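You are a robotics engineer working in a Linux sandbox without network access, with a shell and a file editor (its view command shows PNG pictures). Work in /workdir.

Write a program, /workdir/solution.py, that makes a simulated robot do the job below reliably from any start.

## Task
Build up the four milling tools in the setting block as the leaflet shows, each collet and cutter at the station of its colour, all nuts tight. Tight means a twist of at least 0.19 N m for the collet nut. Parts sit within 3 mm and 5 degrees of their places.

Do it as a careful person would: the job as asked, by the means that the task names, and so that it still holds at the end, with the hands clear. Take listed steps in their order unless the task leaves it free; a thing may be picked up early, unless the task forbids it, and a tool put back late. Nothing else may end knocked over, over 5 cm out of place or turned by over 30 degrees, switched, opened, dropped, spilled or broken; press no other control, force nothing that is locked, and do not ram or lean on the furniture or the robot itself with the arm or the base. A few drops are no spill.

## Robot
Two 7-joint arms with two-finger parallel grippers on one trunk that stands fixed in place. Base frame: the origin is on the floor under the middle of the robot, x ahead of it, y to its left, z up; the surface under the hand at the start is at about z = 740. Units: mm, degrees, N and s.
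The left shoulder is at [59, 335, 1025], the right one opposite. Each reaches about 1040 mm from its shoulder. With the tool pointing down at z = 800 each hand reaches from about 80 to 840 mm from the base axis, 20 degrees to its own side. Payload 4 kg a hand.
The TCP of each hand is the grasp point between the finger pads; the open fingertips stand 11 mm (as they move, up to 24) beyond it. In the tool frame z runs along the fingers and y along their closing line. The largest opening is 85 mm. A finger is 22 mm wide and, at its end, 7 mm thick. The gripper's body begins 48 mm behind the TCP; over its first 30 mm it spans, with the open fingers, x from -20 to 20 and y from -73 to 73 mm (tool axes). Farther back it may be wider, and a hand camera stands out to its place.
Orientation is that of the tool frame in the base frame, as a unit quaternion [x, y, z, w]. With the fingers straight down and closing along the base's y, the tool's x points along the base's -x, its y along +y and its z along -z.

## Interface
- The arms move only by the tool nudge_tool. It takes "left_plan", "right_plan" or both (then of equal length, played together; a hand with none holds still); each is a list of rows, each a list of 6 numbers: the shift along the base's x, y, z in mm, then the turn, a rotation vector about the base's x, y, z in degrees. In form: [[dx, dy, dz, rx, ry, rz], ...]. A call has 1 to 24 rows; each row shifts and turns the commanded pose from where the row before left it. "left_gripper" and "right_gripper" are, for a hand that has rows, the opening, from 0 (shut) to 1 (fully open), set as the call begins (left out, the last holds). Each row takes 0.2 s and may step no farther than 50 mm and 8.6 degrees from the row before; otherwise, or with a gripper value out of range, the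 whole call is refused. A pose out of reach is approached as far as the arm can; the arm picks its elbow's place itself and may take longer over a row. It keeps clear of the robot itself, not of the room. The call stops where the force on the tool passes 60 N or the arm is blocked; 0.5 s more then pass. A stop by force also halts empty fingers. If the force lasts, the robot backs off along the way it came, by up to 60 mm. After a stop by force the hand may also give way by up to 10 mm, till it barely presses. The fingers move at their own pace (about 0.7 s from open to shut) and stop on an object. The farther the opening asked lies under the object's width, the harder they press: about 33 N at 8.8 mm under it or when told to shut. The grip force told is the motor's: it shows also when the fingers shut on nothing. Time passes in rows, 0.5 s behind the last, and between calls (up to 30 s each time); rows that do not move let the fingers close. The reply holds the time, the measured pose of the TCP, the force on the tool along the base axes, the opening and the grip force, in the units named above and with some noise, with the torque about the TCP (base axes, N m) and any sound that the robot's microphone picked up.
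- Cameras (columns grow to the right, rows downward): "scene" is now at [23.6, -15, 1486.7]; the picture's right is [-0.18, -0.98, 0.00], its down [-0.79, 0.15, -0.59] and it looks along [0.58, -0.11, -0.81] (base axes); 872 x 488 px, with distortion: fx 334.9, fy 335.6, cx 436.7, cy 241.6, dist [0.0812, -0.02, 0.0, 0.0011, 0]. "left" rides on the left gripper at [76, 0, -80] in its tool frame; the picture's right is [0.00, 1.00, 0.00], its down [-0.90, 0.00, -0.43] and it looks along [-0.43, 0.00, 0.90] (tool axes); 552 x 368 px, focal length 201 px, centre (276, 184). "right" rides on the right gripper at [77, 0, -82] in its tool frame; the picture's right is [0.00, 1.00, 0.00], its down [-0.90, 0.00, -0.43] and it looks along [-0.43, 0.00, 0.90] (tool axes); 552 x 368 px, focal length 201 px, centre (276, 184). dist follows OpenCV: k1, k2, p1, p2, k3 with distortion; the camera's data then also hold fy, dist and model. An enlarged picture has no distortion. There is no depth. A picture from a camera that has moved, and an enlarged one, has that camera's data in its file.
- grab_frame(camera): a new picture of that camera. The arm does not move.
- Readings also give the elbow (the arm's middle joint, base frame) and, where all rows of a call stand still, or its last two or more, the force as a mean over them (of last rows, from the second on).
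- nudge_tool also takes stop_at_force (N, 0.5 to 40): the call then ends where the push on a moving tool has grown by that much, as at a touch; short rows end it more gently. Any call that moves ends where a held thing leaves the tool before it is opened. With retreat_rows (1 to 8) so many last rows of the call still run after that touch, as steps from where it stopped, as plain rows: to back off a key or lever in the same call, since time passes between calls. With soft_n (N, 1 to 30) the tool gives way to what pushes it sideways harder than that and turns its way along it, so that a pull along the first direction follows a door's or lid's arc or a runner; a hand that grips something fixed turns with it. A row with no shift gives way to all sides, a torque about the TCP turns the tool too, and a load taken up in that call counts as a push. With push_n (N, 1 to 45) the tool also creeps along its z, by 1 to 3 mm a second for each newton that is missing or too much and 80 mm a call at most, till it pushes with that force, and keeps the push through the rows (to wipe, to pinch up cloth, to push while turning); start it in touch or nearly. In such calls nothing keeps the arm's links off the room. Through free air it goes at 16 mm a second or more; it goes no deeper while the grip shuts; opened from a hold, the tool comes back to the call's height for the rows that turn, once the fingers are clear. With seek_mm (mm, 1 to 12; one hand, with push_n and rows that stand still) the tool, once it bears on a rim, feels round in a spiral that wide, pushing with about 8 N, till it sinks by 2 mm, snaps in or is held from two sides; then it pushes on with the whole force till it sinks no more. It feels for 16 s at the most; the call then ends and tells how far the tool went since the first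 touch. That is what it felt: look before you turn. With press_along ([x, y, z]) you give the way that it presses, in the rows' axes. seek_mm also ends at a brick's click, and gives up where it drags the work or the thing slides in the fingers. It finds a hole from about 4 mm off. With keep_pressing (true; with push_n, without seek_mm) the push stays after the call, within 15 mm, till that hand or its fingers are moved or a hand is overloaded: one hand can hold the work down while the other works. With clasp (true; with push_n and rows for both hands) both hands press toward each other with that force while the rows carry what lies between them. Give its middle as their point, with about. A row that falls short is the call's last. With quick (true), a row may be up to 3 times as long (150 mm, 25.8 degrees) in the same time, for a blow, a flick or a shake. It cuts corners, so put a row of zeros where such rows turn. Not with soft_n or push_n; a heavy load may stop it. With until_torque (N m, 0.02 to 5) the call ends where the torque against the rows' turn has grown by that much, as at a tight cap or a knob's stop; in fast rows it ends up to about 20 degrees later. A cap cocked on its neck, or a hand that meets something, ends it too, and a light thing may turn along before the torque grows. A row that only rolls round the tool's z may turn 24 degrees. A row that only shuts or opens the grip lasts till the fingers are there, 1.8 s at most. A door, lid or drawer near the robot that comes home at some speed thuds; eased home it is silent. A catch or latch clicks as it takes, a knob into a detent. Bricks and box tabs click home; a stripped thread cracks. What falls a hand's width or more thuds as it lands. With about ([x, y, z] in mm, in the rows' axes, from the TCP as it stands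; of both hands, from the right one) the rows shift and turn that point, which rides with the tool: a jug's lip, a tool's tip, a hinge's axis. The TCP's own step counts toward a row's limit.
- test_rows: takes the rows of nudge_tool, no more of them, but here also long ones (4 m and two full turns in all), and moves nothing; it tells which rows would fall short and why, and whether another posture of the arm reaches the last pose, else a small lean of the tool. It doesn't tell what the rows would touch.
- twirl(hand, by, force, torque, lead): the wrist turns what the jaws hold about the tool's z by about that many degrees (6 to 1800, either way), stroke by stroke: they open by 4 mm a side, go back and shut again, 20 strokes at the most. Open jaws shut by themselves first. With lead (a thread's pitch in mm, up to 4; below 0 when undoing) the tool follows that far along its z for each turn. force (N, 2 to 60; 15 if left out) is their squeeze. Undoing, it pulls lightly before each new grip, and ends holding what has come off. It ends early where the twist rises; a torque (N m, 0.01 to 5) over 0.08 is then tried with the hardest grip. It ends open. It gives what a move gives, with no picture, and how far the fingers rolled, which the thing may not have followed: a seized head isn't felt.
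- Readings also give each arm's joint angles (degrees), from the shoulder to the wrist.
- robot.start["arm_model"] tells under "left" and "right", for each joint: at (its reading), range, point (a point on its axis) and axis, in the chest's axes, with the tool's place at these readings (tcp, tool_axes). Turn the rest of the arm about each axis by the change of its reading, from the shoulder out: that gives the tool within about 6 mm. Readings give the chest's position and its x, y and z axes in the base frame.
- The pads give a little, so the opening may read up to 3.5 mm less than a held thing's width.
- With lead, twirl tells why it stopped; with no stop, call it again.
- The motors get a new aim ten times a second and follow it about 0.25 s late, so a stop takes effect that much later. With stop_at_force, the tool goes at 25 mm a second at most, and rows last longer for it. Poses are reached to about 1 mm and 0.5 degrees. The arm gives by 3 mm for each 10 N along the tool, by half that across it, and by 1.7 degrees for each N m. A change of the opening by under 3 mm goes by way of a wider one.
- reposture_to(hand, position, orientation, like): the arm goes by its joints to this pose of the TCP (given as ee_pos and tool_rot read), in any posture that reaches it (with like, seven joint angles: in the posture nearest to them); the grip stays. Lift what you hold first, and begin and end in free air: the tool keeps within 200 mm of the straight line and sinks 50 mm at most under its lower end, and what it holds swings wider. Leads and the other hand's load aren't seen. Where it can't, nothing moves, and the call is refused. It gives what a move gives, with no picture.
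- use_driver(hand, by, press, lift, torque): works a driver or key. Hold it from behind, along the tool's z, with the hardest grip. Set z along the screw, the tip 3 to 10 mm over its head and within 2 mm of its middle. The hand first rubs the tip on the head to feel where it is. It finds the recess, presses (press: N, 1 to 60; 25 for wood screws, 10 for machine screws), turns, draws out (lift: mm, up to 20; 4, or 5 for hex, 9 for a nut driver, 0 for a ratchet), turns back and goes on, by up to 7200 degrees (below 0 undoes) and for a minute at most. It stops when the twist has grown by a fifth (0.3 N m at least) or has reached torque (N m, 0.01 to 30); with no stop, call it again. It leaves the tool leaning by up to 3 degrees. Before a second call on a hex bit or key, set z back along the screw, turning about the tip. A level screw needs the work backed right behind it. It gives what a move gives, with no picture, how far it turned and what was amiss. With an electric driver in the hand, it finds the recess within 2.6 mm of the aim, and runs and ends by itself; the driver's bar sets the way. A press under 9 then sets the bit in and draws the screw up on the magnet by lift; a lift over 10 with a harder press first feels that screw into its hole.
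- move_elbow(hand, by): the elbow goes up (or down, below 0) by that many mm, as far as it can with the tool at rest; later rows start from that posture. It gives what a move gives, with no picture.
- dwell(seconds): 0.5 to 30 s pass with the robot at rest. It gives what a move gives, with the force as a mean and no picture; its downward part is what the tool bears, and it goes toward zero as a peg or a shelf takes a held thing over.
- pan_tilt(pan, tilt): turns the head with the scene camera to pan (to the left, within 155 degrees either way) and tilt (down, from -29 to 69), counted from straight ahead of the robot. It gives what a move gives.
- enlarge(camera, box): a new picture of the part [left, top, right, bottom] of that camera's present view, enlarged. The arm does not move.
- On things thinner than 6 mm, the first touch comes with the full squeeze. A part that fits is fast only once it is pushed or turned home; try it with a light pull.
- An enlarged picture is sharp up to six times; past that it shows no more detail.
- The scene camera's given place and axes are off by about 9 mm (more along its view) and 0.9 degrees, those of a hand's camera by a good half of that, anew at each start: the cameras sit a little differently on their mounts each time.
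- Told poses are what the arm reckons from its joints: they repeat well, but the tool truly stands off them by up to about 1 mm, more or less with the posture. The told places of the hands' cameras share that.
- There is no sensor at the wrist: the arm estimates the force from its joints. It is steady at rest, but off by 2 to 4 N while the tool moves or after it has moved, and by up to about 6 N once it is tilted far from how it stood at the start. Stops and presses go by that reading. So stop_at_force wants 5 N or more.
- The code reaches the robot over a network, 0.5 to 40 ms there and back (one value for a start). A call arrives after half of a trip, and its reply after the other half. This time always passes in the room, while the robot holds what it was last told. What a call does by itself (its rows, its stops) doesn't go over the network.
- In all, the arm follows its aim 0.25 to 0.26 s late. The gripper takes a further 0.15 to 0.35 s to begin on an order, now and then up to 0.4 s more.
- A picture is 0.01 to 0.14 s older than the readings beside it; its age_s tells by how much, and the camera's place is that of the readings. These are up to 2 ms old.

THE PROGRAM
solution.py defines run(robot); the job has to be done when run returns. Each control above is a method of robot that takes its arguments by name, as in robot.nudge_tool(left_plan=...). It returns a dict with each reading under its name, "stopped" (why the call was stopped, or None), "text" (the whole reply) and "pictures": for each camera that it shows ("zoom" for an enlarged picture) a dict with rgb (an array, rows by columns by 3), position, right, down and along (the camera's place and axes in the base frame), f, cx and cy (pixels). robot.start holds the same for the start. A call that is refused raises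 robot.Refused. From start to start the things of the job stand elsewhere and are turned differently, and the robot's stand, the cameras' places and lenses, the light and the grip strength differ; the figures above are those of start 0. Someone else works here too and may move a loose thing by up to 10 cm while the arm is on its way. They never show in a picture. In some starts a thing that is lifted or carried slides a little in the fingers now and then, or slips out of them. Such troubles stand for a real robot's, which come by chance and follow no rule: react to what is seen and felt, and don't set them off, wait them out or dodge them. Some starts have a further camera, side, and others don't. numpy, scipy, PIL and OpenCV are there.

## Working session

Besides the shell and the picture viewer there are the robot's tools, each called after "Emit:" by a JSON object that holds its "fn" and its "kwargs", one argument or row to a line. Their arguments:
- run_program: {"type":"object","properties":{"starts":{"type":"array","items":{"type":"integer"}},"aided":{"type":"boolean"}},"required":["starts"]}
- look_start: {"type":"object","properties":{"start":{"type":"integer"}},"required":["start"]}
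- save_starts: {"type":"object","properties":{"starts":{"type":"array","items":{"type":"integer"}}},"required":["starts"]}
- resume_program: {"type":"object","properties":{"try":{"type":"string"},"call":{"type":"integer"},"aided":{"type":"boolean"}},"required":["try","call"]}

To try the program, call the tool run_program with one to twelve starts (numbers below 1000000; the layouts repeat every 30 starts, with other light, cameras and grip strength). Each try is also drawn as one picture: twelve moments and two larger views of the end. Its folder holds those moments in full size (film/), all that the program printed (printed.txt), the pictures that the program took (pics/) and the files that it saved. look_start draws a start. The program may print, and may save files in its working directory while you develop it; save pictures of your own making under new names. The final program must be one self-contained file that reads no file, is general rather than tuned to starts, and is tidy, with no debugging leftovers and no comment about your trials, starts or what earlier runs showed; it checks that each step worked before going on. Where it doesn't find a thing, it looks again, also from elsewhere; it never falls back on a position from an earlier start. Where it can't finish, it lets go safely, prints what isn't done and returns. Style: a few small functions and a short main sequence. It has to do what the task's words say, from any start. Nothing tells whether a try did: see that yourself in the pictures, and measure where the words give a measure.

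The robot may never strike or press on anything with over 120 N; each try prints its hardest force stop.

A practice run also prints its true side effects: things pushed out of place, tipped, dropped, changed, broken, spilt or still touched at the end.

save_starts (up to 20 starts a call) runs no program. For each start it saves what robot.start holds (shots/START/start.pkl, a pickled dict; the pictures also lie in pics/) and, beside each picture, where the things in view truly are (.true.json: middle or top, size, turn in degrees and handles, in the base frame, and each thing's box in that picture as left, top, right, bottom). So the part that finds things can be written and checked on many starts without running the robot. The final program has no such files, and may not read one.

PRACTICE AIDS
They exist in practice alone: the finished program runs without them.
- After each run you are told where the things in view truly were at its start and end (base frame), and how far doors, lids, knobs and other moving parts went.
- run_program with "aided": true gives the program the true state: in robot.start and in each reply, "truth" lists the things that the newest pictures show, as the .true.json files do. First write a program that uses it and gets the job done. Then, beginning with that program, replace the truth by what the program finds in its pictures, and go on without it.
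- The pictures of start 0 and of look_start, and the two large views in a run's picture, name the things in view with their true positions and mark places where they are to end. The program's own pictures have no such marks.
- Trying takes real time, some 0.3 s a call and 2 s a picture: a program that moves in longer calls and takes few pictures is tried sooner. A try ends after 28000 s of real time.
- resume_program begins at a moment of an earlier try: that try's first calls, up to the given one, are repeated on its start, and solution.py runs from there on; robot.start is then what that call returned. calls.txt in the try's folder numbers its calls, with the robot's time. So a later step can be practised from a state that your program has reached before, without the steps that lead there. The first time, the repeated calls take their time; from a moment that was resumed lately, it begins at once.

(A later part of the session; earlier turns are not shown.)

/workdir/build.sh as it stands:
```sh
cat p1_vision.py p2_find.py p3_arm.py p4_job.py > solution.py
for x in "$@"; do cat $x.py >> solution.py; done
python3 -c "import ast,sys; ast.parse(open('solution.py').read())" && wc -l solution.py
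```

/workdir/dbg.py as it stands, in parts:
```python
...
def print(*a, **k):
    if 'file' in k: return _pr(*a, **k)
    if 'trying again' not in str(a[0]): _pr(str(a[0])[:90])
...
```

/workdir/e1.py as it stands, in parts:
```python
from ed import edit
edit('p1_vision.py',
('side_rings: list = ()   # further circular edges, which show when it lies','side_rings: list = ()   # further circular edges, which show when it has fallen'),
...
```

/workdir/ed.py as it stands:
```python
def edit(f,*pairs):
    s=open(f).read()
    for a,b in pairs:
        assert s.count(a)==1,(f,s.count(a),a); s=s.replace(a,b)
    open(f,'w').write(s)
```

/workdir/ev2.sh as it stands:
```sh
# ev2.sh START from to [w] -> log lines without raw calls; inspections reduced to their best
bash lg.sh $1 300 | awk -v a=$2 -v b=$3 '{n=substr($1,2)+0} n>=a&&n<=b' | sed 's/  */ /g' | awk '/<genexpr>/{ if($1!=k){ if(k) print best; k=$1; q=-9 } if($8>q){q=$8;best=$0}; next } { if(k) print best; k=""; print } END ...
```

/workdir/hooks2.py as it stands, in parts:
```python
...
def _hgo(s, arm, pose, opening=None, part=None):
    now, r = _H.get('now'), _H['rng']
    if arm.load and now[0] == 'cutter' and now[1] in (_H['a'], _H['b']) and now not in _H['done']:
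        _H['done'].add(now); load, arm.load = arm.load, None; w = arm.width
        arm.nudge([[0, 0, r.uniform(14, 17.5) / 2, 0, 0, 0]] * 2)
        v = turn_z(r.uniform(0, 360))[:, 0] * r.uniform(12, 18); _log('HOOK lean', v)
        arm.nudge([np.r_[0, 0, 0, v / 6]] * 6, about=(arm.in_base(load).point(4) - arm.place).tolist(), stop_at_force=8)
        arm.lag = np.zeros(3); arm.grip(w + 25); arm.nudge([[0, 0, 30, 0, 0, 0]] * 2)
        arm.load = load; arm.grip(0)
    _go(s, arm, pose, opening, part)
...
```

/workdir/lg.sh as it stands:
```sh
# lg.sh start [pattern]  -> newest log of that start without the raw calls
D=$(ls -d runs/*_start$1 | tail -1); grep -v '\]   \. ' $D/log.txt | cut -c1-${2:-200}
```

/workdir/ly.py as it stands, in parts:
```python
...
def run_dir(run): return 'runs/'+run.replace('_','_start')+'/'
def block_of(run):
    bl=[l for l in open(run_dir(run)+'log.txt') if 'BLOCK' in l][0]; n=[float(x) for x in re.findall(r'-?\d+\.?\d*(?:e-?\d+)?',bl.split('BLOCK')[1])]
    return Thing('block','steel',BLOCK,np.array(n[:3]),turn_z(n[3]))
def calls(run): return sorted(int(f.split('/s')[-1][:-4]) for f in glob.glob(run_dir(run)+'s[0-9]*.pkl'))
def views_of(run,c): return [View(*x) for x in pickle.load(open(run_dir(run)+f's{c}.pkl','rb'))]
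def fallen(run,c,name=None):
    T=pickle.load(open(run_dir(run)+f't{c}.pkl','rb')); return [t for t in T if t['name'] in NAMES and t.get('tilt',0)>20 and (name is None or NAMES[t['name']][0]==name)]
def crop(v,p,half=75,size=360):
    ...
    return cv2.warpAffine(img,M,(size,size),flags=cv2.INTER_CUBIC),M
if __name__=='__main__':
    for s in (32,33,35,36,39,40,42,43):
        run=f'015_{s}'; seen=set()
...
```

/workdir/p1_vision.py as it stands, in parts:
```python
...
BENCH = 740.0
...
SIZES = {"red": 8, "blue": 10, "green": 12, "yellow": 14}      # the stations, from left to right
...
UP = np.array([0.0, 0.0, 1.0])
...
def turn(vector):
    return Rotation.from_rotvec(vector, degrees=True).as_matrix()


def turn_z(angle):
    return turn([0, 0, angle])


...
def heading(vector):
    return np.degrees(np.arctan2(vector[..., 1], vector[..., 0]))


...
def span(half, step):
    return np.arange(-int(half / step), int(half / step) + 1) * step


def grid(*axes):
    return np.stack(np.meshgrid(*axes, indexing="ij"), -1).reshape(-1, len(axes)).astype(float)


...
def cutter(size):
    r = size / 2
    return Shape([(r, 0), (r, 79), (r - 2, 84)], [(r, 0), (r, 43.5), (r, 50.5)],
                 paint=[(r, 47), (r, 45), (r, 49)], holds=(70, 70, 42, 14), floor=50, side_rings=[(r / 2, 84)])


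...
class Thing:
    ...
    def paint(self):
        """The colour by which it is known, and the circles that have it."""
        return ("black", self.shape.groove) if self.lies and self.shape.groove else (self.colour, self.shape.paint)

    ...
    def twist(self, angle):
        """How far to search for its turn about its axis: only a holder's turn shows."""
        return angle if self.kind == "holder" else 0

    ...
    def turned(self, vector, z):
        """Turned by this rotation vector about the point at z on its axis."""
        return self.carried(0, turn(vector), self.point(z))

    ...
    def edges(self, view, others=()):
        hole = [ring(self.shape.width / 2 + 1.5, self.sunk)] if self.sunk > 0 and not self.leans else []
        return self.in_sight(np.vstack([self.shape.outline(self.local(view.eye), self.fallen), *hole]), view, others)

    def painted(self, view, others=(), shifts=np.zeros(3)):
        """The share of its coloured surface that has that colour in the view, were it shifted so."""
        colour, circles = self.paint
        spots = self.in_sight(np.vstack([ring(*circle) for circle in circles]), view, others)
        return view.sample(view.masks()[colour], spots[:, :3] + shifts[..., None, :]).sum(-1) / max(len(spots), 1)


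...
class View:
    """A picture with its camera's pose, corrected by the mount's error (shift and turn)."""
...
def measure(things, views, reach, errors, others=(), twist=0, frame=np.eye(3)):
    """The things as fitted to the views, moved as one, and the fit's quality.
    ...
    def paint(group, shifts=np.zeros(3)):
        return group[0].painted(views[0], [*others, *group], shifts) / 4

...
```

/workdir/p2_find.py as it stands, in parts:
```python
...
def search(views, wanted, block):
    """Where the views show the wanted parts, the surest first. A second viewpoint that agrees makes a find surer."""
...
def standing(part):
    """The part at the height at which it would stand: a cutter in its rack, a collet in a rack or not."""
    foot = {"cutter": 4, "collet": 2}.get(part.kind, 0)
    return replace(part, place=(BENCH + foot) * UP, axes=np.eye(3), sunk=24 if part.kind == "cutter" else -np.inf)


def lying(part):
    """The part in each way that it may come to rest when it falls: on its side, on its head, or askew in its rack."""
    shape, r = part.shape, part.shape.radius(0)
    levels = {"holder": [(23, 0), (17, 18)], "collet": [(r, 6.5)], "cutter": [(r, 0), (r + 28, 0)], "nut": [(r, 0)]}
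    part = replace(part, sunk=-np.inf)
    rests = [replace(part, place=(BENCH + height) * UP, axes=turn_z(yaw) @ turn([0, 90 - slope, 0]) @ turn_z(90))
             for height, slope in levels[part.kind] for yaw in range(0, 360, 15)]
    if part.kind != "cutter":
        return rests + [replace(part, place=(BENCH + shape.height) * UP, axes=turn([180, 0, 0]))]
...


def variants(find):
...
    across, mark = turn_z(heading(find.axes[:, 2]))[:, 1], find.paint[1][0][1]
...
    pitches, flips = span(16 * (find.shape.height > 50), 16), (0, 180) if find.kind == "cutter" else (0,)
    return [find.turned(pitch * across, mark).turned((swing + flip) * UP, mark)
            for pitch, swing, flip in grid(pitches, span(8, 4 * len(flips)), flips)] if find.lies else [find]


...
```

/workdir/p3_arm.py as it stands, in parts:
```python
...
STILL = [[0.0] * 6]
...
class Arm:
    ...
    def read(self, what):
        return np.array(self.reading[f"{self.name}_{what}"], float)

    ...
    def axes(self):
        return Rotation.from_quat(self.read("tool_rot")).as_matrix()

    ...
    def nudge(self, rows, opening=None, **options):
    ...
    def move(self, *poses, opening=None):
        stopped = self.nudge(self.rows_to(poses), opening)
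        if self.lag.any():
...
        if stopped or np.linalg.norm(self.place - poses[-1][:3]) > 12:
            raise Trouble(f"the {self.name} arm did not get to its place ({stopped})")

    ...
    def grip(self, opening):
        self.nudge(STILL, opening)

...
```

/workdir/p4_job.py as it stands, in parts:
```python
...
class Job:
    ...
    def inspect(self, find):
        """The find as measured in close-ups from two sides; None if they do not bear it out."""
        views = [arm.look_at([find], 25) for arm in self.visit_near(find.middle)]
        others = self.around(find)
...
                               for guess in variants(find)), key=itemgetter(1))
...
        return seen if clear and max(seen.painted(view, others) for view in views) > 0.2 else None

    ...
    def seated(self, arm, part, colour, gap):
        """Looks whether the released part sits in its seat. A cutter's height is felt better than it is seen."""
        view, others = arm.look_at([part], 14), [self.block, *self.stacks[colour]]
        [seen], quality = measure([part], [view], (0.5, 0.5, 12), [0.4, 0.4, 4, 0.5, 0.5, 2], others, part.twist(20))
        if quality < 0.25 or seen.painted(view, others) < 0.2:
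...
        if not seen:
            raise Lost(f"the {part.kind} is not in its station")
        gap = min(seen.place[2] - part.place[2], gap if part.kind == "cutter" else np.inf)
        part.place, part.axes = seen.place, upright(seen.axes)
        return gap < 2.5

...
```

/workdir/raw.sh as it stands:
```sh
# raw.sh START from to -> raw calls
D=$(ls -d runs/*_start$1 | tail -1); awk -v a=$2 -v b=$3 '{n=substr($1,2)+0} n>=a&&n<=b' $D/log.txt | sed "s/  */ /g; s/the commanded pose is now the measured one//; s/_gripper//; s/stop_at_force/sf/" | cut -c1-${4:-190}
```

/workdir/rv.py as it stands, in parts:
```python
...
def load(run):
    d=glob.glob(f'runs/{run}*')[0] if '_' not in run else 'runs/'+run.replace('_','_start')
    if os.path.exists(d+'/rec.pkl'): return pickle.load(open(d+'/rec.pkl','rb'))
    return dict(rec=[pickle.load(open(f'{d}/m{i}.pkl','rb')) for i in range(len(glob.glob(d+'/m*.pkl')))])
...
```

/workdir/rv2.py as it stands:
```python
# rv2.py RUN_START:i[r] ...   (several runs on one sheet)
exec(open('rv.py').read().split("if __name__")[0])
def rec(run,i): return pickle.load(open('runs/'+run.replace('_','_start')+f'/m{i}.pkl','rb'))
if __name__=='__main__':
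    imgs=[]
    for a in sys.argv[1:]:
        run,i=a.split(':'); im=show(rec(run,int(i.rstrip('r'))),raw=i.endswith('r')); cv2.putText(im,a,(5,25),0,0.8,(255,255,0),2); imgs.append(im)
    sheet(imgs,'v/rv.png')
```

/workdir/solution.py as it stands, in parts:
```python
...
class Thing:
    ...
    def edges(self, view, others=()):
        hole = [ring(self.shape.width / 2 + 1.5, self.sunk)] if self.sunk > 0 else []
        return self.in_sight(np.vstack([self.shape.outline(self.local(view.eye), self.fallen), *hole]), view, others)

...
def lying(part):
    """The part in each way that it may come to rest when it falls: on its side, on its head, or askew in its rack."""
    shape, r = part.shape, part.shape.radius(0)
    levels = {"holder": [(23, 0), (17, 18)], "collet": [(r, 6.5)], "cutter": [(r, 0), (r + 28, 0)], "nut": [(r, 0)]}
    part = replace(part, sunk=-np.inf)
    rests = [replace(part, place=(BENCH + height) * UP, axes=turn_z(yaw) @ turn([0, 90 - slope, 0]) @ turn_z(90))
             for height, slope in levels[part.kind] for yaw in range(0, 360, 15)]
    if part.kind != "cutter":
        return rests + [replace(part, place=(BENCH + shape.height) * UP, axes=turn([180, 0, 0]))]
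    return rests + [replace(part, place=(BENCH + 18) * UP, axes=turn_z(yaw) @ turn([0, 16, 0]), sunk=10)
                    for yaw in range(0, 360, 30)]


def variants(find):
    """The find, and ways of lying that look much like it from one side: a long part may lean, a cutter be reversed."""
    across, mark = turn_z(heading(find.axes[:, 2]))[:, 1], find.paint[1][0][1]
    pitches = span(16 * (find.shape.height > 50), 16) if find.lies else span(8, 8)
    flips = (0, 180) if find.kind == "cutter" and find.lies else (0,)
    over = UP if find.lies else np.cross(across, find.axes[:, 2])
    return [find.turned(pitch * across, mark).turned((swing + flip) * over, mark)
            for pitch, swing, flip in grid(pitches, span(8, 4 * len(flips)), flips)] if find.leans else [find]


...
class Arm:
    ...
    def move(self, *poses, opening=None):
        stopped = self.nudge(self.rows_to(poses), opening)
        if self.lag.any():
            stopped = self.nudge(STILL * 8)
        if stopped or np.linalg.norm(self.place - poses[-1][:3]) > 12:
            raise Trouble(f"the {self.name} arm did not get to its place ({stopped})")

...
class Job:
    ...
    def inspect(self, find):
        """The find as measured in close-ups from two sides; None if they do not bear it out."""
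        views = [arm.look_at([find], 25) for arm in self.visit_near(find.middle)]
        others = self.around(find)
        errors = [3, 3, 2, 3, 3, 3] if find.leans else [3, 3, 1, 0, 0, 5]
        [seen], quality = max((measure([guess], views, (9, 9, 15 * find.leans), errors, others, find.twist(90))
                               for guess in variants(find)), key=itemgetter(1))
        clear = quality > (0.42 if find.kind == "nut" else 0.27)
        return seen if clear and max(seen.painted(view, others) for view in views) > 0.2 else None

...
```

```bash
cd /workdir && python3 - <<'E'
from ed import edit
edit('p1_vision.py',
('''if self.sunk > 0 else []
''','''if self.sunk > 0 and not self.leans else []
'''))
edit('p2_find.py',
('''    return rests + [replace(part, place=(BENCH + 18) * UP, axes=turn_z(yaw) @ turn([0, 16, 0]), sunk=10)
                    for yaw in range(0, 360, 30)]
''','''    askew = [turn_z(yaw) @ turn([0, 15, 0]) for yaw in range(0, 360, 30)]
    return rests + [replace(standing(part), place=(BENCH + 19) * UP, axes=axes) for axes in askew]
'''),
('''    across, mark = turn_z(heading(find.axes[:, 2]))[:, 1], find.paint[1][0][1]
    pitches = span(16 * (find.shape.height > 50), 16) if find.lies else span(8, 8)
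    flips = (0, 180) if find.kind == "cutter" and find.lies else (0,)
    over = UP if find.lies else np.cross(across, find.axes[:, 2])
    return [find.turned(pitch * across, mark).turned((swing + flip) * over, mark)
            for pitch, swing, flip in grid(pitches, span(8, 4 * len(flips)), flips)] if find.leans else [find]
''','''    across, mark = turn_z(heading(find.axes[:, 2]))[:, 1], find.paint[1][0][1]
    if find.sunk > 0:
        return [find.turned(tilt, mark) for tilt in grid(span(14, 7), span(14, 7), [0])]
    pitches, flips = span(16 * (find.shape.height > 50), 16), (0, 180) if find.kind == "cutter" else (0,)
    return [find.turned(pitch * across, mark).turned((swing + flip) * UP, mark)
            for pitch, swing, flip in grid(pitches, span(8, 4 * len(flips)), flips)] if find.lies else [find]
'''),
('''"""The find, and ways of lying that look much like it from one side: a long part may lean, a cutter be reversed."""''',
 '''"""The find, and ways of resting that look much like it: a long part may lean, and a cutter lie reversed."""'''))
edit('p3_arm.py',
('''            stopped = self.nudge(STILL * 8)
''','''            stopped, self.lag = self.nudge(STILL * 8), np.zeros(3)
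'''))
edit('p4_job.py',
('''        errors = [3, 3, 2, 3, 3, 3] if find.leans else [3, 3, 1, 0, 0, 5]
        [seen], quality = max((measure([guess], views, (9, 9, 15 * find.leans), errors, others, find.twist(90))
                               for guess in variants(find)), key=itemgetter(1))
        clear = quality > (0.42 if find.kind == "nut" else 0.27)
''','''        free = find.lies or find.sunk > 0       # its height and its slope are in doubt
        errors = [3, 3, 2, 3, 3, 3] if free else [3, 3, 1, 0, 0, 5]
        [seen], quality = max((measure([guess], views, (9, 9, 18 * free), errors, others, find.twist(90))
                               for guess in variants(find)), key=itemgetter(1))
        clear = quality > (0.48 if find.kind == "nut" else 0.27)
'''),
('''            seen = self.inspect(part)
''','''            seen = self.inspect(part) if gap < np.inf else None
'''))
edit('hooks2.py',('        arm.grip(w + 25);','        arm.lag = np.zeros(3); arm.grip(w + 25);'))
E
cat > t32.py <<'E'
exec(open('ly.py').read().split("if __name__=='__main__':\n    for s")[0])
for run in ('020_131','021_131','021_134','021_135','021_137','021_138','021_139','021_150','021_153'):
    L=open(run_dir(run)+'log.txt').read(); B=block_of(run); done=0
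    for m in re.finditer(r'\[(\d+) \d+\]\s+S cutter (\w+) (?:61|49)',L):
        c=min(k for k in calls(run) if k>=int(m[1])); col=m[2]; V=views_of(run,c)
        T=[t for t in pickle.load(open(run_dir(run)+f't{c}.pkl','rb')) if NAMES.get(t['name'])==('cutter',col)]
        if len(V)>8 or not T or done>1: continue
        done+=1; t=T[0]; p=Thing('cutter',col,cutter(SIZES[col])); o=search(V,[[standing(p)]+lying(p)],B); s,find=o[0]
        out=f"{run} {c} {col} true {t['centre']} {t.get('tilt',0)} find {s:.2f} {(find.middle-t['centre']).round()} {np.degrees(np.arccos(find.axes[2,2])):.0f}"
        k=re.search(r'\[(\d+) \d+\]\s+M (\d+) <genexpr> cutter',L[m.end():])
        if k and int(k[1])<=c:
            r=pickle.load(open(run_dir(run)+f'm{k[2]}.pkl','rb')); W=[View(*x) for x in r['views']]; t0=time.time(); free=find.lies or find.sunk>0
            [seen],q=max((measure([g],W,(9,9,18*free),[3,3,2,3,3,3],[B],0) for g in variants(find)),key=itemgetter(1))
            out+=f" | q {q:.2f} {(seen.middle-t['centre']).round(1)} {np.degrees(np.arccos(seen.axes[2,2])):.1f} p {max(seen.painted(v) for v in W):.2f} {time.time()-t0:.0f}s"
        print(out,flush=True)
E
timeout 560 python3 t32.py 2>&1 | sed 's/\.0,/,/g; s/\.0\]/]/g; s/  */ /g'
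```

```text
020_131 326 yellow true [669, -448, 802] 19 find 0.63 [ 2. -2. -3.] 15
021_131 286 blue true [646, -489, 802] 11 find 0.51 [ 1. -2. -3.] 14 | q 0.60 [ 0.1 -1.3 0.2] 10.3 p 0.75 3s
021_131 331 green true [709, -352, 802] 12 find 0.54 [ 1. -0. -3.] 14 | q 0.65 [-0.1 0.1 1.2] 13.0 p 0.67 3s
021_134 253 red true [745, -411, 802] 14 find 0.76 [ 0. -0. -3.] 16 | q 0.79 [-0. -0.7 0.1] 13.8 p 0.69 3s
021_135 460 blue true [722, -499, 802] 12 find 0.50 [ 2. -3. -3.] 13 | q 0.65 [ 0.2 -1.2 0. ] 12.3 p 0.71 3s
021_137 287 blue true [678, -637, 801] 10 find 0.66 [ 2. -3. -2.] 9 | q 0.71 [ 0.5 -0.6 1.5] 10.2 p 0.79 3s
021_138 258 red true [712, -622, 801] 11 find 0.59 [ 4. -1. -2.] 12 | q 0.64 [1.3 0.6 1.5] 13.5 p 0.78 3s
021_138 347 blue true [732, -714, 786] 0 find 0.81 [ 2. -1. -0.] 0
021_139 347 green true [698, -447, 786] 0 find 0.45 [ 1. -1. -0.] 0 | q 0.61 [ 0.8 -0.2 0.4] 0.5 p 0.65 3s
021_139 392 yellow true [672, -541, 802] 12 find 0.28 [ 7. -5. -16.] 0 | q 0.58 [ 1.4 -0.1 -0.5] 13.1 p 0.67 4s
021_150 312 red true [747, -306, 802] 11 find 0.69 [ 0. 1. -2.] 17 | q 0.67 [ 0. -0.4 2.1] 11.9 p 0.69 3s
021_150 467 yellow true [728, -354, 801] 11 find 0.45 [ 2. -1. -2.] 9
021_153 253 red true [793, -563, 786] 0 find 0.76 [ 3. -2. -0.] 0
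021_153 305 red true [793, -563, 786] 0 find 0.80 [ 3. -1. -0.] 0
```

```bash
cd /workdir
sed -i "/if colour == _H\['c'\] and kind in ('cutter', 'nut')/,+2d; /HOOK full/d" hooks2.py; sed -n 8,16p hooks2.py; bash build.sh dbg; timeout 500 python3 mock.py 2 2>&1 | tail -3; bash build.sh dbg hooks2; awk 'length>120' p*.py | head
```

```text
    _H['a'], _H['b'], _H['c'] = r.permutation(list(SIZES))[:3]; _H['done'] = set(); _log('HOOK', _H['a'], _H['b'])
Job.__init__ = _jinit
_fp = Job.fit_part
def _fit(s, kind, colour):
    _H['now'] = kind, colour
    _fp(s, kind, colour)
Job.fit_part = _fit
_go = Job.go
def _hgo(s, arm, pose, opening=None, part=None):
1522 solution.py
200 calls 1497 rows
1548 solution.py
```

Emit:
{"fn": "run_program", "kwargs": {
  "starts": [131,134,135,137,138,154,155,156],
  "aided": true
}}

```text
start 131: the program ran to its end; ended at 1234 s after 525 calls; force stops 0; side effects: none; picture: runs/022_start131/film.png
truly, at the start (base frame, mm): tool holder middle [718.0, 256.0, 780.0], turned 100.0 degrees; red collet middle [347.0, -507.0, 758.0], turned 77.0 degrees; twist drill middle [687.0, -390.0, 786.0], turned -113.0 degrees; tool holder middle [783.0, 76.0, 780.0], turned -114.0 degrees; blue collet middle [335.0, -389.0, 758.0], turned 139.0 degrees; end mill middle [648.0, -483.0, 786.0], turned -113.0 degrees; tool holder middle [516.0, 160.0, 780.0], turned -111.0 degrees; green collet middle [618.0, -696.0, 758.0], turned 127.0 degrees; ball mill middle [706.0, -344.0, 786.0], turned -113.0 degrees; tool holder middle [701.0, -234.0, 780.0], turned -83.0 degrees; yellow collet middle [582.0, -499.0, 758.0], turned 71.0 degrees; reamer middle [667.0, -436.0, 786.0], turned -113.0 degrees; collet nut middle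 [628.0, 345.0, 753.0], turned -82.0 degrees; collet nut middle [395.0, 195.0, 753.0], turned 8.0 degrees; collet nut middle [409.0, 99.0, 753.0], turned -174.0 degrees; collet nut middle [426.0, -89.0, 753.0], turned 28.0 degrees
truly, at the end (base frame, mm): tool holder middle [580.0, -86.0, 793.0], turned 92.0 degrees; twist drill middle [580.0, -86.0, 844.0], turned -97.0 degrees; tool holder middle [580.0, -238.0, 793.0], turned -89.0 degrees; end mill middle [580.0, -162.0, 844.0], turned -111.0 degrees; tool holder middle [580.0, -162.0, 793.0], turned -88.0 degrees; ball mill middle [580.0, -238.0, 844.0], turned -111.0 degrees; tool holder middle [580.0, -314.0, 793.0], turned -88.0 degrees; yellow collet middle [580.0, -314.0, 828.0], turned 87.0 degrees; reamer middle [580.0, -314.0, 844.0], turned -112.0 degrees; collet nut middle [580.0, -86.0, 838.0], turned 66.0 degrees; collet nut middle [580.0, -162.0, 838.0], turned 114.0 degrees; collet nut middle [580.0, -238.0, 838.0], turned 6.0 degrees; collet nut middle [580.0, -314.0, 838.0], turned 141.0 degrees; collet rack middle [530.0, -510.0, 748.0], turned -90.0 degrees; shank rack middle [682.0, -417.0, 754.0], turned -115.0 degrees

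start 134: the program ran to its end; ended at 1170 s after 480 calls; force stops 0; side effects: none; picture: runs/022_start134/film.png
truly, at the start (base frame, mm): tool holder middle [726.0, 275.0, 780.0], turned 83.0 degrees; red collet middle [565.0, -535.0, 758.0], turned -160.0 degrees; tool holder middle [820.0, -55.0, 780.0], turned 66.0 degrees; blue collet middle [491.0, -322.0, 758.0], turned 93.0 degrees; end mill middle [712.0, -510.0, 786.0], turned -112.0 degrees; tool holder middle [604.0, 337.0, 780.0], turned -55.0 degrees; green collet middle [720.0, -578.0, 758.0], turned -2.0 degrees; ball mill middle [770.0, -372.0, 786.0], turned -112.0 degrees; tool holder middle [599.0, -268.0, 780.0], turned 146.0 degrees; yellow collet middle [509.0, -448.0, 758.0], turned -24.0 degrees; reamer middle [731.0, -464.0, 786.0], turned -112.0 degrees; collet nut middle [584.0, 235.0, 753.0], turned -168.0 degrees; collet nut middle [593.0, 94.0, 753.0], turned -80.0 degrees; collet nut middle [440.0, 49.0, 753.0], turned 177.0 degrees; collet nut middle [484.0, -84.0, 753.0], turned 89.0 degrees; holder rack middle [750.0, 100.0, 751.0], turned -90.0 degrees
truly, at the end (base frame, mm): tool holder middle [680.0, -162.0, 793.0], turned 90.0 degrees; red collet middle [680.0, -85.0, 828.0], turned -163.0 degrees; twist drill middle [680.0, -85.0, 844.0], turned -92.0 degrees; tool holder middle [680.0, -238.0, 793.0], turned 89.0 degrees; blue collet middle [680.0, -162.0, 828.0], turned 93.0 degrees; end mill middle [680.0, -162.0, 844.0], turned -114.0 degrees; tool holder middle [680.0, -86.0, 793.0], turned -91.0 degrees; green collet middle [680.0, -238.0, 828.0], turned -6.0 degrees; ball mill middle [680.0, -238.0, 844.0], turned -116.0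 degrees; tool holder middle [680.0, -314.0, 793.0], turned 90.0 degrees; yellow collet middle [681.0, -314.0, 828.0], turned -25.0 degrees; reamer middle [680.0, -314.0, 844.0], turned -117.0 degrees; collet nut middle [680.0, -86.0, 838.0], turned 9.0 degrees; collet nut middle [680.0, -162.0, 838.0], turned 107.0 degrees; collet nut middle [680.0, -238.0, 838.0], turned -75.0 degrees; collet nut middle [680.0, -314.0, 838.0], turned -101.0 degrees

start 135: the program ran to its end; ended at 1203 s after 487 calls; force stops 0; side effects: none; picture: runs/022_start135/film.png
truly, at the start (base frame, mm): tool holder middle [692.0, 318.0, 780.0], turned -14.0 degrees; red collet middle [561.0, -517.0, 762.0], turned -91.0 degrees; twist drill middle [758.0, -403.0, 786.0], turned -106.0 degrees; tool holder middle [608.0, 295.0, 780.0], turned 46.0 degrees; blue collet middle [517.0, -314.0, 758.0], turned -120.0 degrees; end mill middle [730.0, -499.0, 786.0], turned -106.0 degrees; tool holder middle [719.0, -52.0, 780.0], turned -41.0 degrees; green collet middle [396.0, -513.0, 758.0], turned 47.0 degrees; ball mill middle [772.0, -355.0, 786.0], turned -106.0 degrees; tool holder middle [757.0, -245.0, 780.0], turned 87.0 degrees; yellow collet middle [403.0, -412.0, 758.0], turned -155.0 degrees; reamer middle [744.0, -451.0, 786.0], turned -106.0 degrees; collet nut middle [550.0, 192.0, 753.0], turned -95.0 degrees; collet nut middle [431.0, 166.0, 753.0], turned 133.0 degrees; collet nut middle [551.0, 105.0, 753.0], turned 134.0 degrees; collet nut middle [501.0, -57.0, 753.0], turned -22.0 degrees
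truly, at the end (base frame, mm): tool holder middle [630.0, -36.0, 793.0], turned -91.0 degrees; twist drill middle [631.0, -36.0, 844.0], turned -108.0 degrees; tool holder middle [630.0, -113.0, 793.0], turned 91.0 degrees; blue collet middle [631.0, -112.0, 828.0], turned -124.0 degrees; end mill middle [631.0, -112.0, 844.0], turned -105.0 degrees; tool holder middle [630.0, -188.0, 793.0], turned -88.0 degrees; green collet middle [630.0, -188.0, 828.0], turned 52.0 degrees; ball mill middle [631.0, -188.0, 844.0], turned -107.0 degrees; tool holder middle [630.0, -264.0, 793.0], turned 91.0 degrees; yellow collet middle [631.0, -264.0, 828.0], turned -157.0 degrees; reamer middle [630.0, -264.0, 844.0], turned -79.0 degrees; collet nut middle [630.0, -36.0, 838.0], turned 17.0 degrees; collet nut middle [630.0, -113.0, 838.0], turned -121.0 degrees; collet nut middle [630.0, -188.0, 838.0], turned -123.0 degrees; collet nut middle [630.0, -264.0, 838.0], turned 81.0 degrees; collet rack middle [562.0, -492.0, 748.0], turned -91.0 degrees

start 137: the program ran to its end; ended at 1154 s after 464 calls; force stops 0; side effects: none; picture: runs/022_start137/film.png
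truly, at the start (base frame, mm): tool holder middle [708.0, 249.0, 780.0], turned -16.0 degrees; red collet middle [430.0, -479.0, 758.0], turned 111.0 degrees; twist drill middle [696.0, -545.0, 786.0], turned -101.0 degrees; tool holder middle [850.0, 148.0, 780.0], turned 80.0 degrees; blue collet middle [495.0, -440.0, 758.0], turned -175.0 degrees; end mill middle [676.0, -644.0, 786.0], turned -101.0 degrees; tool holder middle [448.0, -220.0, 780.0], turned -124.0 degrees; green collet middle [390.0, -580.0, 758.0], turned -146.0 degrees; ball mill middle [705.0, -496.0, 786.0], turned -101.0 degrees; tool holder middle [753.0, -95.0, 780.0], turned -5.0 degrees; yellow collet middle [575.0, -554.0, 762.0], turned -91.0 degrees; reamer middle [686.0, -594.0, 786.0], turned -101.0 degrees; collet nut middle [628.0, 188.0, 753.0], turned -164.0 degrees; collet nut middle [563.0, 92.0, 753.0], turned 4.0 degrees; collet nut middle [423.0, -51.0, 753.0], turned -163.0 degrees; collet nut middle [502.0, 21.0, 753.0], turned 172.0 degrees
truly, at the end (base frame, mm): tool holder middle [630.0, -136.0, 793.0], turned -90.0 degrees; red collet middle [630.0, -135.0, 828.0], turned 108.0 degrees; twist drill middle [630.0, -135.0, 844.0], turned -101.0 degrees; tool holder middle [630.0, -213.0, 793.0], turned 90.0 degrees; blue collet middle [630.0, -213.0, 828.0], turned -169.0 degrees; end mill middle [630.0, -213.0, 844.0], turned -33.0 degrees; tool holder middle [630.0, -364.0, 793.0], turned -90.0 degrees; green collet middle [630.0, -289.0, 828.0], turned -144.0 degrees; ball mill middle [630.0, -289.0, 844.0], turned -91.0 degrees; tool holder middle [630.0, -288.0, 793.0], turned -91.0 degrees; yellow collet middle [630.0, -365.0, 828.0], turned -88.0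 degrees; reamer middle [630.0, -365.0, 844.0], turned -102.0 degrees; collet nut middle [630.0, -136.0, 838.0], turned -58.0 degrees; collet nut middle [630.0, -213.0, 838.0], turned 177.0 degrees; collet nut middle [630.0, -364.0, 838.0], turned -68.0 degrees; collet nut middle [630.0, -288.0, 838.0], turned -93.0 degrees

start 138: the program ran to its end; ended at 1100 s after 454 calls; force stops 0; side effects: none; picture: runs/022_start138/film.png
truly, at the start (base frame, mm): tool holder middle [411.0, 97.0, 780.0], turned 150.0 degrees; red collet middle [399.0, -516.0, 758.0], turned -30.0 degrees; twist drill middle [716.0, -616.0, 786.0], turned -80.0 degrees; tool holder middle [756.0, 129.0, 780.0], turned 121.0 degrees; blue collet middle [506.0, -411.0, 758.0], turned 93.0 degrees; end mill middle [732.0, -714.0, 786.0], turned -80.0 degrees; tool holder middle [544.0, -297.0, 780.0], turned 163.0 degrees; green collet middle [480.0, -639.0, 758.0], turned -4.0 degrees; ball mill middle [707.0, -566.0, 786.0], turned -80.0 degrees; tool holder middle [742.0, -252.0, 780.0], turned 164.0 degrees; yellow collet middle [484.0, -568.0, 758.0], turned -11.0 degrees; reamer middle [724.0, -665.0, 786.0], turned -80.0 degrees; collet nut middle [424.0, 13.0, 753.0], turned 125.0 degrees; collet nut middle [429.0, -68.0, 753.0], turned -161.0 degrees; collet nut middle [510.0, -32.0, 753.0], turned -87.0 degrees; collet nut middle [510.0, -183.0, 753.0], turned 165.0 degrees
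truly, at the end (base frame, mm): tool holder middle [630.0, -262.0, 793.0], turned 88.0 degrees; red collet middle [630.0, -187.0, 828.0], turned -33.0 degrees; twist drill middle [630.0, -187.0, 844.0], turned -81.0 degrees; tool holder middle [630.0, -187.0, 793.0], turned 90.0 degrees; blue collet middle [630.0, -262.0, 828.0], turned 94.0 degrees; end mill middle [630.0, -262.0, 844.0], turned -87.0 degrees; tool holder middle [630.0, -415.0, 793.0], turned 89.0 degrees; green collet middle [630.0, -338.0, 828.0], turned -7.0 degrees; ball mill middle [630.0, -338.0, 844.0], turned -86.0 degrees; tool holder middle [630.0, -338.0, 793.0], turned 88.0 degrees; yellow collet middle [630.0, -415.0, 828.0], turned -11.0 degrees; reamer middle [630.0, -415.0, 844.0], turned -86.0 degrees; collet nut middle [630.0, -187.0, 838.0], turned -126.0 degrees; collet nut middle [630.0, -338.0, 838.0], turned 8.0 degrees; collet nut middle [630.0, -262.0, 838.0], turned 16.0 degrees; collet nut middle [630.0, -415.0, 838.0], turned -20.0 degrees

start 154: the program ran to its end; ended at 1148 s after 469 calls; force stops 0; side effects: none; picture: runs/022_start154/film.png
truly, at the start (base frame, mm): tool holder middle [420.0, 287.0, 780.0], turned 69.0 degrees; red collet middle [494.0, -338.0, 758.0], turned -90.0 degrees; twist drill middle [723.0, -385.0, 786.0], turned -63.0 degrees; tool holder middle [650.0, 267.0, 780.0], turned 0.0 degrees; blue collet middle [573.0, -335.0, 758.0], turned 96.0 degrees; end mill middle [768.0, -474.0, 786.0], turned -63.0 degrees; tool holder middle [687.0, 53.0, 780.0], turned 11.0 degrees; green collet middle [507.0, -484.0, 758.0], turned -52.0 degrees; ball mill middle [700.0, -341.0, 786.0], turned -63.0 degrees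; tool holder middle [740.0, 275.0, 780.0], turned 139.0 degrees; yellow collet middle [587.0, -445.0, 762.0], turned -90.0 degrees; reamer middle [746.0, -430.0, 786.0], turned -63.0 degrees; collet nut middle [585.0, 353.0, 753.0], turned 16.0 degrees; collet nut middle [508.0, 231.0, 753.0], turned 5.0 degrees; collet nut middle [417.0, 60.0, 753.0], turned 119.0 degrees; collet nut middle [488.0, 76.0, 753.0], turned -4.0 degrees
truly, at the end (base frame, mm): tool holder middle [630.0, -36.0, 793.0], turned 91.0 degrees; twist drill middle [630.0, -36.0, 844.0], turned -4.0 degrees; tool holder middle [630.0, -188.0, 793.0], turned -89.0 degrees; end mill middle [631.0, -111.0, 844.0], turned -43.0 degrees; tool holder middle [630.0, -264.0, 793.0], turned -90.0 degrees; ball mill middle [630.0, -187.0, 844.0], turned -65.0 degrees; tool holder middle [630.0, -112.0, 793.0], turned 90.0 degrees; yellow collet middle [631.0, -264.0, 828.0], turned -110.0 degrees; reamer middle [630.0, -264.0, 844.0], turned -67.0 degrees; collet nut middle [630.0, -36.0, 838.0], turned -164.0 degrees; collet nut middle [630.0, -112.0, 838.0], turned 110.0 degrees; collet nut middle [630.0, -264.0, 838.0], turned -134.0 degrees; collet nut middle [630.0, -188.0, 838.0], turned 104.0 degrees; collet rack middle [587.0, -470.0, 748.0], turned -90.0 degrees; shank rack middle [733.0, -407.0, 754.0], turned -64.0 degrees

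start 155: the program ran to its end; ended at 1096 s after 456 calls; force stops 0; side effects: none; picture: runs/022_start155/film.png
truly, at the start (base frame, mm): tool holder middle [828.0, 111.0, 780.0], turned -20.0 degrees; red collet middle [417.0, -526.0, 758.0], turned 127.0 degrees; twist drill middle [715.0, -432.0, 786.0], turned -65.0 degrees; tool holder middle [392.0, -24.0, 780.0], turned 117.0 degrees; blue collet middle [526.0, -290.0, 758.0], turned 166.0 degrees; end mill middle [757.0, -523.0, 786.0], turned -65.0 degrees; tool holder middle [739.0, -231.0, 780.0], turned 37.0 degrees; green collet middle [659.0, -595.0, 758.0], turned -47.0 degrees; ball mill middle [695.0, -386.0, 786.0], turned -65.0 degrees; tool holder middle [737.0, -98.0, 780.0], turned -155.0 degrees; yellow collet middle [442.0, -397.0, 758.0], turned -54.0 degrees; reamer middle [736.0, -477.0, 786.0], turned -65.0 degrees; collet nut middle [541.0, 140.0, 753.0], turned -92.0 degrees; collet nut middle [395.0, 87.0, 753.0], turned -97.0 degrees; collet nut middle [499.0, 14.0, 753.0], turned 81.0 degrees; collet nut middle [571.0, -6.0, 753.0], turned -84.0 degrees
truly, at the end (base frame, mm): tool holder middle [630.0, -87.0, 793.0], turned -89.0 degrees; red collet middle [630.0, -86.0, 828.0], turned 133.0 degrees; twist drill middle [630.0, -87.0, 844.0], turned -14.0 degrees; tool holder middle [630.0, -163.0, 793.0], turned 92.0 degrees; blue collet middle [630.0, -162.0, 828.0], turned 170.0 degrees; end mill middle [630.0, -162.0, 844.0], turned -28.0 degrees; tool holder middle [630.0, -314.0, 793.0], turned 90.0 degrees; green collet middle [630.0, -239.0, 828.0], turned -45.0 degrees; ball mill middle [630.0, -239.0, 844.0], turned -65.0 degrees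; tool holder middle [630.0, -239.0, 793.0], turned -89.0 degrees; yellow collet middle [630.0, -314.0, 828.0], turned -52.0 degrees; reamer middle [630.0, -315.0, 844.0], turned -64.0 degrees; collet nut middle [630.0, -87.0, 838.0], turned 18.0 degrees; collet nut middle [630.0, -163.0, 838.0], turned 17.0 degrees; collet nut middle [630.0, -239.0, 838.0], turned -98.0 degrees; collet nut middle [630.0, -314.0, 838.0], turned 87.0 degrees

start 156: the program ran to its end; ended at 1199 s after 522 calls; force stops 0; side effects: none; picture: runs/022_start156/film.png
truly, at the start (base frame, mm): tool holder middle [623.0, 321.0, 780.0], turned -58.0 degrees; red collet middle [624.0, -479.0, 758.0], turned 73.0 degrees; twist drill middle [769.0, -464.0, 786.0], turned -115.0 degrees; tool holder middle [741.0, -43.0, 780.0], turned -81.0 degrees; blue collet middle [515.0, -288.0, 758.0], turned 54.0 degrees; end mill middle [726.0, -554.0, 786.0], turned -115.0 degrees; tool holder middle [523.0, -196.0, 780.0], turned -21.0 degrees; green collet middle [517.0, -647.0, 758.0], turned -62.0 degrees; ball mill middle [790.0, -419.0, 786.0], turned -115.0 degrees; tool holder middle [401.0, 152.0, 780.0], turned 156.0 degrees; yellow collet middle [491.0, -414.0, 758.0], turned -98.0 degrees; reamer middle [747.0, -509.0, 786.0], turned -115.0 degrees; collet nut middle [490.0, 325.0, 753.0], turned 121.0 degrees; collet nut middle [494.0, 211.0, 753.0], turned -6.0 degrees; collet nut middle [565.0, 142.0, 753.0], turned -72.0 degrees; collet nut middle [341.0, -45.0, 753.0], turned 25.0 degrees
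truly, at the end (base frame, mm): tool holder middle [630.0, -36.0, 793.0], turned -89.0 degrees; red collet middle [630.0, -36.0, 828.0], turned 75.0 degrees; twist drill middle [630.0, -36.0, 844.0], turned -64.0 degrees; tool holder middle [630.0, -188.0, 793.0], turned -91.0 degrees; blue collet middle [630.0, -113.0, 828.0], turned 53.0 degrees; end mill middle [769.0, -205.0, 745.0], turned 140.0 degrees; tool holder middle [630.0, -264.0, 793.0], turned -92.0 degrees; ball mill middle [630.0, -188.0, 844.0], turned -117.0 degrees; tool holder middle [630.0, -112.0, 793.0], turned 90.0 degrees; yellow collet middle [630.0, -264.0, 828.0], turned -99.0 degrees; reamer middle [630.0, -264.0, 844.0], turned -126.0 degrees; collet nut middle [630.0, -36.0, 838.0], turned -131.0 degrees; collet nut middle [630.0, -112.0, 838.0], turned 103.0 degrees; collet nut middle [630.0, -188.0, 838.0], turned 105.0 degrees; collet nut middle [630.0, -264.0, 838.0], turned -155.0 degrees; collet rack middle [580.0, -460.0, 748.0], turned -90.0 degrees
```

```bash
cd /workdir; grep "HOOK\|^.\{0,12\} X t\|notyet\|END" runs/022_start156/log.txt | cut -c1-130; n=$(grep -m1 "PLAN cutter blue" runs/022_start156/log.txt | cut -c2-4); m=$(grep -m1 "DONE cutter blue" runs/022_start156/log.txt | cut -c2-4); bash raw.sh 156 $n $m 200 | grep -v genexpr | tail -32
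```

```text
[0 0] HOOK blue red
[238 321] HOOK lean [-15.5  -8.    0. ]
[242 326] X transfer the cutter slipped out of the fingers
[282 388] HOOK lean [11.3  4.8  0. ]
[286 392] X transfer the cutter slipped out of the fingers
[305 420] X transfer the cutter is not where it was
[352 501] X transfer the cutter is not where it was
[383 541] X transfer the cutter is not where it was
[522 1199] END real 1737 cpu 189 MB 360
[322 437] PLAN cutter blue right [ 729.5 -570.2 847.3 -50. 8. 10. ] [ 626.2 -112.7 880.7 10. 22.4 0. ] seat
[323 448] . nudge r 12 [ 184.8 -139.2 -67.9] {'right': 0.28} -> [ 723.6 -574.7 890.2] F [-1.4 0.7 -0.9] w 24.4 J [-19 53 8 51 -12 64 -22] 
[324 448] M 114 sight cutter q 0.58 p 0.53 moved [ 1.8 -0.1 -0.1] at [ 725.5 -554.3 770.3] err [ 0.4 -3.3 8.9] tilt 14.8/13
[325 450] . nudge r 6 [ 0.6 -1.1 -0.4] -> [ 724.4 -576. 889.9] F [ 0.8 0.6 -0.7] w 24.4 J [-19 54 8 50 -12 64 -22] 
[326 453] . nudge r 11 [ 5.8 4.8 -42.7] {'sf': 9} -> [ 730.1 -571.2 846.4] F [-0.7 -0.7 0.7] w 24.4 J [-19 56 7 53 -13 59 -22] 
[327 454] . nudge r 1 [0. 0. 0.] {'right': 0.0} -> [ 728. -574.7 846.8] F [-2.2 -1.6 0.7] w 10.0 J [-19 57 8 52 -12 59 -22] 
[329 459] . nudge r 20 [-100.2 462.3 111.6] -> [ 629.8 -109.1 957.7] F [ 0. 0.4 -2.6] w 10.0 J [ 21 30 -2 85 8 41 -18] 
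[330 459] M 115 check_load cutter q 0.48 p 0.82 moved [1. 0.2 0. ] at [ 633.2 -107.4 863.4] err [-1.9 -0.2 -5.6] tilt 1.1/9
[330 459] LOAD 1.34 1.34 slid [ 1.2 -0.4 -15. ] swung 1
[331 459] M 116 check_station collet q 0.63 p 0.63 moved [ 0.3 -0.2 -0.1] at [ 630. -112.2 809.9] err [ 0. -1.2 0.4] tilt 0.0/0
[332 461] . nudge r 2 [-2.8 -3.4 -4. ] -> [ 627.3 -112.9 954.9] F [ 1.3 1.1 -1.8] w 10.0 J [ 22 30 -1 86 8 41 -18] 
[333 462] . nudge r 3 [ 0. 0. -9.4] {'sf': 9} -> [ 626.9 -113.3 944.5] F [ 0.1 0.6 -1.4] w 10.0 J [ 22 31 -1 87 9 40 -19] 
[334 462] . nudge r 1 [-0. 0.7 -0.1] -> [ 627. -113. 944.7] F [ 0. 0.6 -1.3] w 10.0 J [ 22 31 -1 87 9 40 -19] 
[335 463] . nudge r 1 [-0.1 0.4 -0.2] -> [ 627.4 -112. 944.5] F [ 0.7 0.1 -1. ] w 10.0 J [ 22 31 -1 87 9 40 -19] 
[336 464] . nudge r 1 [-0.4 -0.3 -0.1] -> [ 627.3 -112.1 944.4] F [ 0.3 -0.2 -1. ] w 10.0 J [ 22 31 -1 87 9 40 -19] 
[337 465] . nudge r 1 [-0.3 -0.2 -0. ] -> [ 626. -112.9 944.5] F [ 0.7 1.1 -1.1] w 10.0 J [ 22 31 -1 87 9 40 -19] 
[338 466] . nudge r 17 [ 0. 0. -49.1] {'sf': 9} -> [ 626.8 -112.5 935.3] F [-1. 0.8 1.8] w 10.0 J [ 22 32 -1 88 9 38 -19] STOP 
[338 466] gap 38.9
[339 467] . nudge r 2 [ 0. 0. 38.1] -> [ 626.4 -111.9 974.3] F [-0.7 0.3 -1.2] w 10.0 J [ 22 29 -1 84 8 44 -18] 
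[340 467] M 117 check_load cutter q 0.53 p 0.80 moved [1.7 0.5 0.9] at [ 630.4 -111.7 880.8] err [-1.4 -1. -5.2] tilt 1.1/8
[340 467] LOAD 1.41 1.41 slid [ 0.7 -0.7 -14.1] swung 2
[341 467] M 118 check_station collet q 0.80 p 0.96 moved [ 0.2 0.2 -0. ] at [ 630.3 -112. 810. ] err [ 0.3 -1. 0.5] tilt 0.0/0
[342 469] . nudge r 2 [ 1.7 -0.1 -3.9] -> [ 627.7 -113.1 969.4] F [-0.2 0.3 -1.7] w 10.0 J [ 21 30 -2 83 7 46 -18] 
[343 470] . nudge r 7 [ 0. 0. -26.8] {'sf': 9} -> [ 628.2 -112.8 942.2] F [0.2 0.7 0.5] w 10.0 J [ 22 32 -1 85 8 41 -18] 
[344 472] . nudge r 16 [ 0. 0. -47.7] {'sf': 9} -> [ 628.2 -112.6 935.5] F [ 0.1 0.7 -0.8] w 10.0 J [ 22 32 -1 86 8 40 -18] STOP 
[345 489] . nudge r 2 [0. 0. 0.] {'push_n': 10, 'seek_mm': 4, 'press_along': [0, 0, -1]} -> [ 625.1 -111.1 933.3] F [-1.5 -2.5 7.3] w 10.0 J [ 23 32 0 87 8 40 -20] ['the right tool went since the firs
[346 492] . nudge r 13 [ 0. 0. -38.8] {'sf': 9} -> [ 625.8 -107. 892.4] F [2.3 3. 4.5] w 10.0 J [ 23 35 0 90 9 33 -21] 
[346 492] gap -3.1
[347 494] . nudge r 1 [0. 0. 0.] {'right': 0.26} -> [ 625.8 -106.9 892.1] F [-0.8 -0.4 0.1] w 22.8 J [ 23 35 0 90 9 33 -21] 
[348 496] . nudge r 3 [ 0. 0. 44.7] -> [ 624.4 -109.3 933.8] F [-1.5 1.6 -1.6] w 22.8 J [ 23 32 0 87 8 40 -20] 
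[349 496] M 119 seated cutter q 0.46 p 0.37 moved [ 0.4 -1.4 -5.1] at [ 630.6 -113.3 796.9] err [-138.4 92. 93.9] tilt 0.5/90
[349 496] DONE cutter blue
```

```bash
cd /workdir && bash ev2.sh 156 286 323 170;  bash raw.sh 156 345 345 520; bash ev2.sh 156 349 400 150 | head -20; python3 rv2.py 022_156:114 022_156:115 022_156:117 022_156:117r 022_156:119 022_156:119r
```

```text
[286 392] X transfer the cutter slipped out of the fingers
[298 397] S cutter blue 61 0.77@731,-565 0.41@751,-579L138 0.37@838,-169L77
[302 408] M 74 <genexpr> cutter q 0.61 p 0.50 moved [-7.1 1.6 5.4] at [ 724.6 -553.9 763.6] err [-0.9 -1.4 2.6] tilt 12.7/13
[303 408] PLAN cutter blue right [ 727.6 -569.2 840.8 -10. 16. 10. ] [ 626.2 -112.7 880.7 10. 22.9 0. ] seat
[305 420] M 88 sight cutter q 0.66 p 0.00 moved [0. 0.4 0.2] at [ 724.6 -553.5 763.8] err [-0.5 -0.9 2.7] tilt 12.7/13
[305 420] X transfer the cutter is not where it was
[317 425] S cutter blue 61 0.77@731,-565 0.46@841,-157L80 0.40@753,-581L137
[321 437] M 106 <genexpr> cutter q 0.60 p 0.58 moved [-2.5 -4.3 10.2] at [ 723.7 -554.1 770.4] err [-0.6 -2.8 9. ] tilt 14.8/13
[322 437] PLAN cutter blue right [ 729.5 -570.2 847.3 -50. 8. 10. ] [ 626.2 -112.7 880.7 10. 22.4 0. ] seat
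[345 489] . nudge r 2 [0. 0. 0.] {'push_n': 10, 'seek_mm': 4, 'press_along': [0, 0, -1]} -> [ 625.1 -111.1 933.3] F [-1.5 -2.5 7.3] w 10.0 J [ 23 32 0 87 8 40 -20] ['the right tool went since the first touch: [-3.5, 1.7, -2.1]']
[349 496] DONE cutter blue
[350 496] PLAN cutter green right [ 789.5 -418.6 822.8 0. 16. 0. ] [ 627.7 -188.5 881. 0. 16. 0. ] seat
[352 501] M 120 sight cutter q 0.01 p 0.00 moved [-0.5 -0.5 0. ] at [ 791.6 -419.1 743.8] err [-4.4 48.9 -0.2] tilt 0.0/0
[352 501] X transfer the cutter is not where it was
[364 506] S cutter green 61 0.55@797,-470 0.25@805,-476L147 0.24@860,-180L-94
[365 506] PLAN cutter green right [ 794.3 -470. 822.7 -10. 16. 0. ] [ 627.7 -188.5 881. 0. 16. 0. ] seat
[367 515] M 121 sight cutter q 0.60 p 0.60 moved [-1.5 2.6 0.1] at [ 795.4 -467.9 743.8] err [-0.6 0.1 -0.2] tilt 0.0/0
[373 526] M 122 check_load cutter q 0.52 p 0.52 moved [ 0.4 0. -0.3] at [ 629.4 -188.7 876.3] err [-1.1 -0.4 -2.7] tilt 0.7/0
[373 526] LOAD 1.44 1.44 slid [-0.8 0.1 -2.3] swung 0
[377 533] gap -0.6
[380 535] DONE cutter green
[381 535] PLAN cutter yellow right [ 745.6 -511.6 823. 10. 16. 0. ] [ 627.2 -264.5 881. 10. 16. 0. ] seat
[383 541] M 125 sight cutter q -0.04 p 0.00 moved [ 1.5 0.1 -0. ] at [ 749.7 -511. 743.9] err [ 6.7 42. -0.1] tilt 0.0/0
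[383 541] X transfer the cutter is not where it was
[395 546] S cutter yellow 61 0.47@744,-555 0.33@733,-232 0.17@764,-216L-134
[396 546] PLAN cutter yellow right [ 741.4 -555.9 822.9 10. 16. 0. ] [ 627.2 -264.5 881. 10. 16. 0. ] seat
[398 555] M 126 sight cutter q 0.66 p 0.71 moved [-1. 1.6 0.1] at [ 743. -553.8 744. ] err [-0. -0.8 0. ] tilt 0.0/0
```

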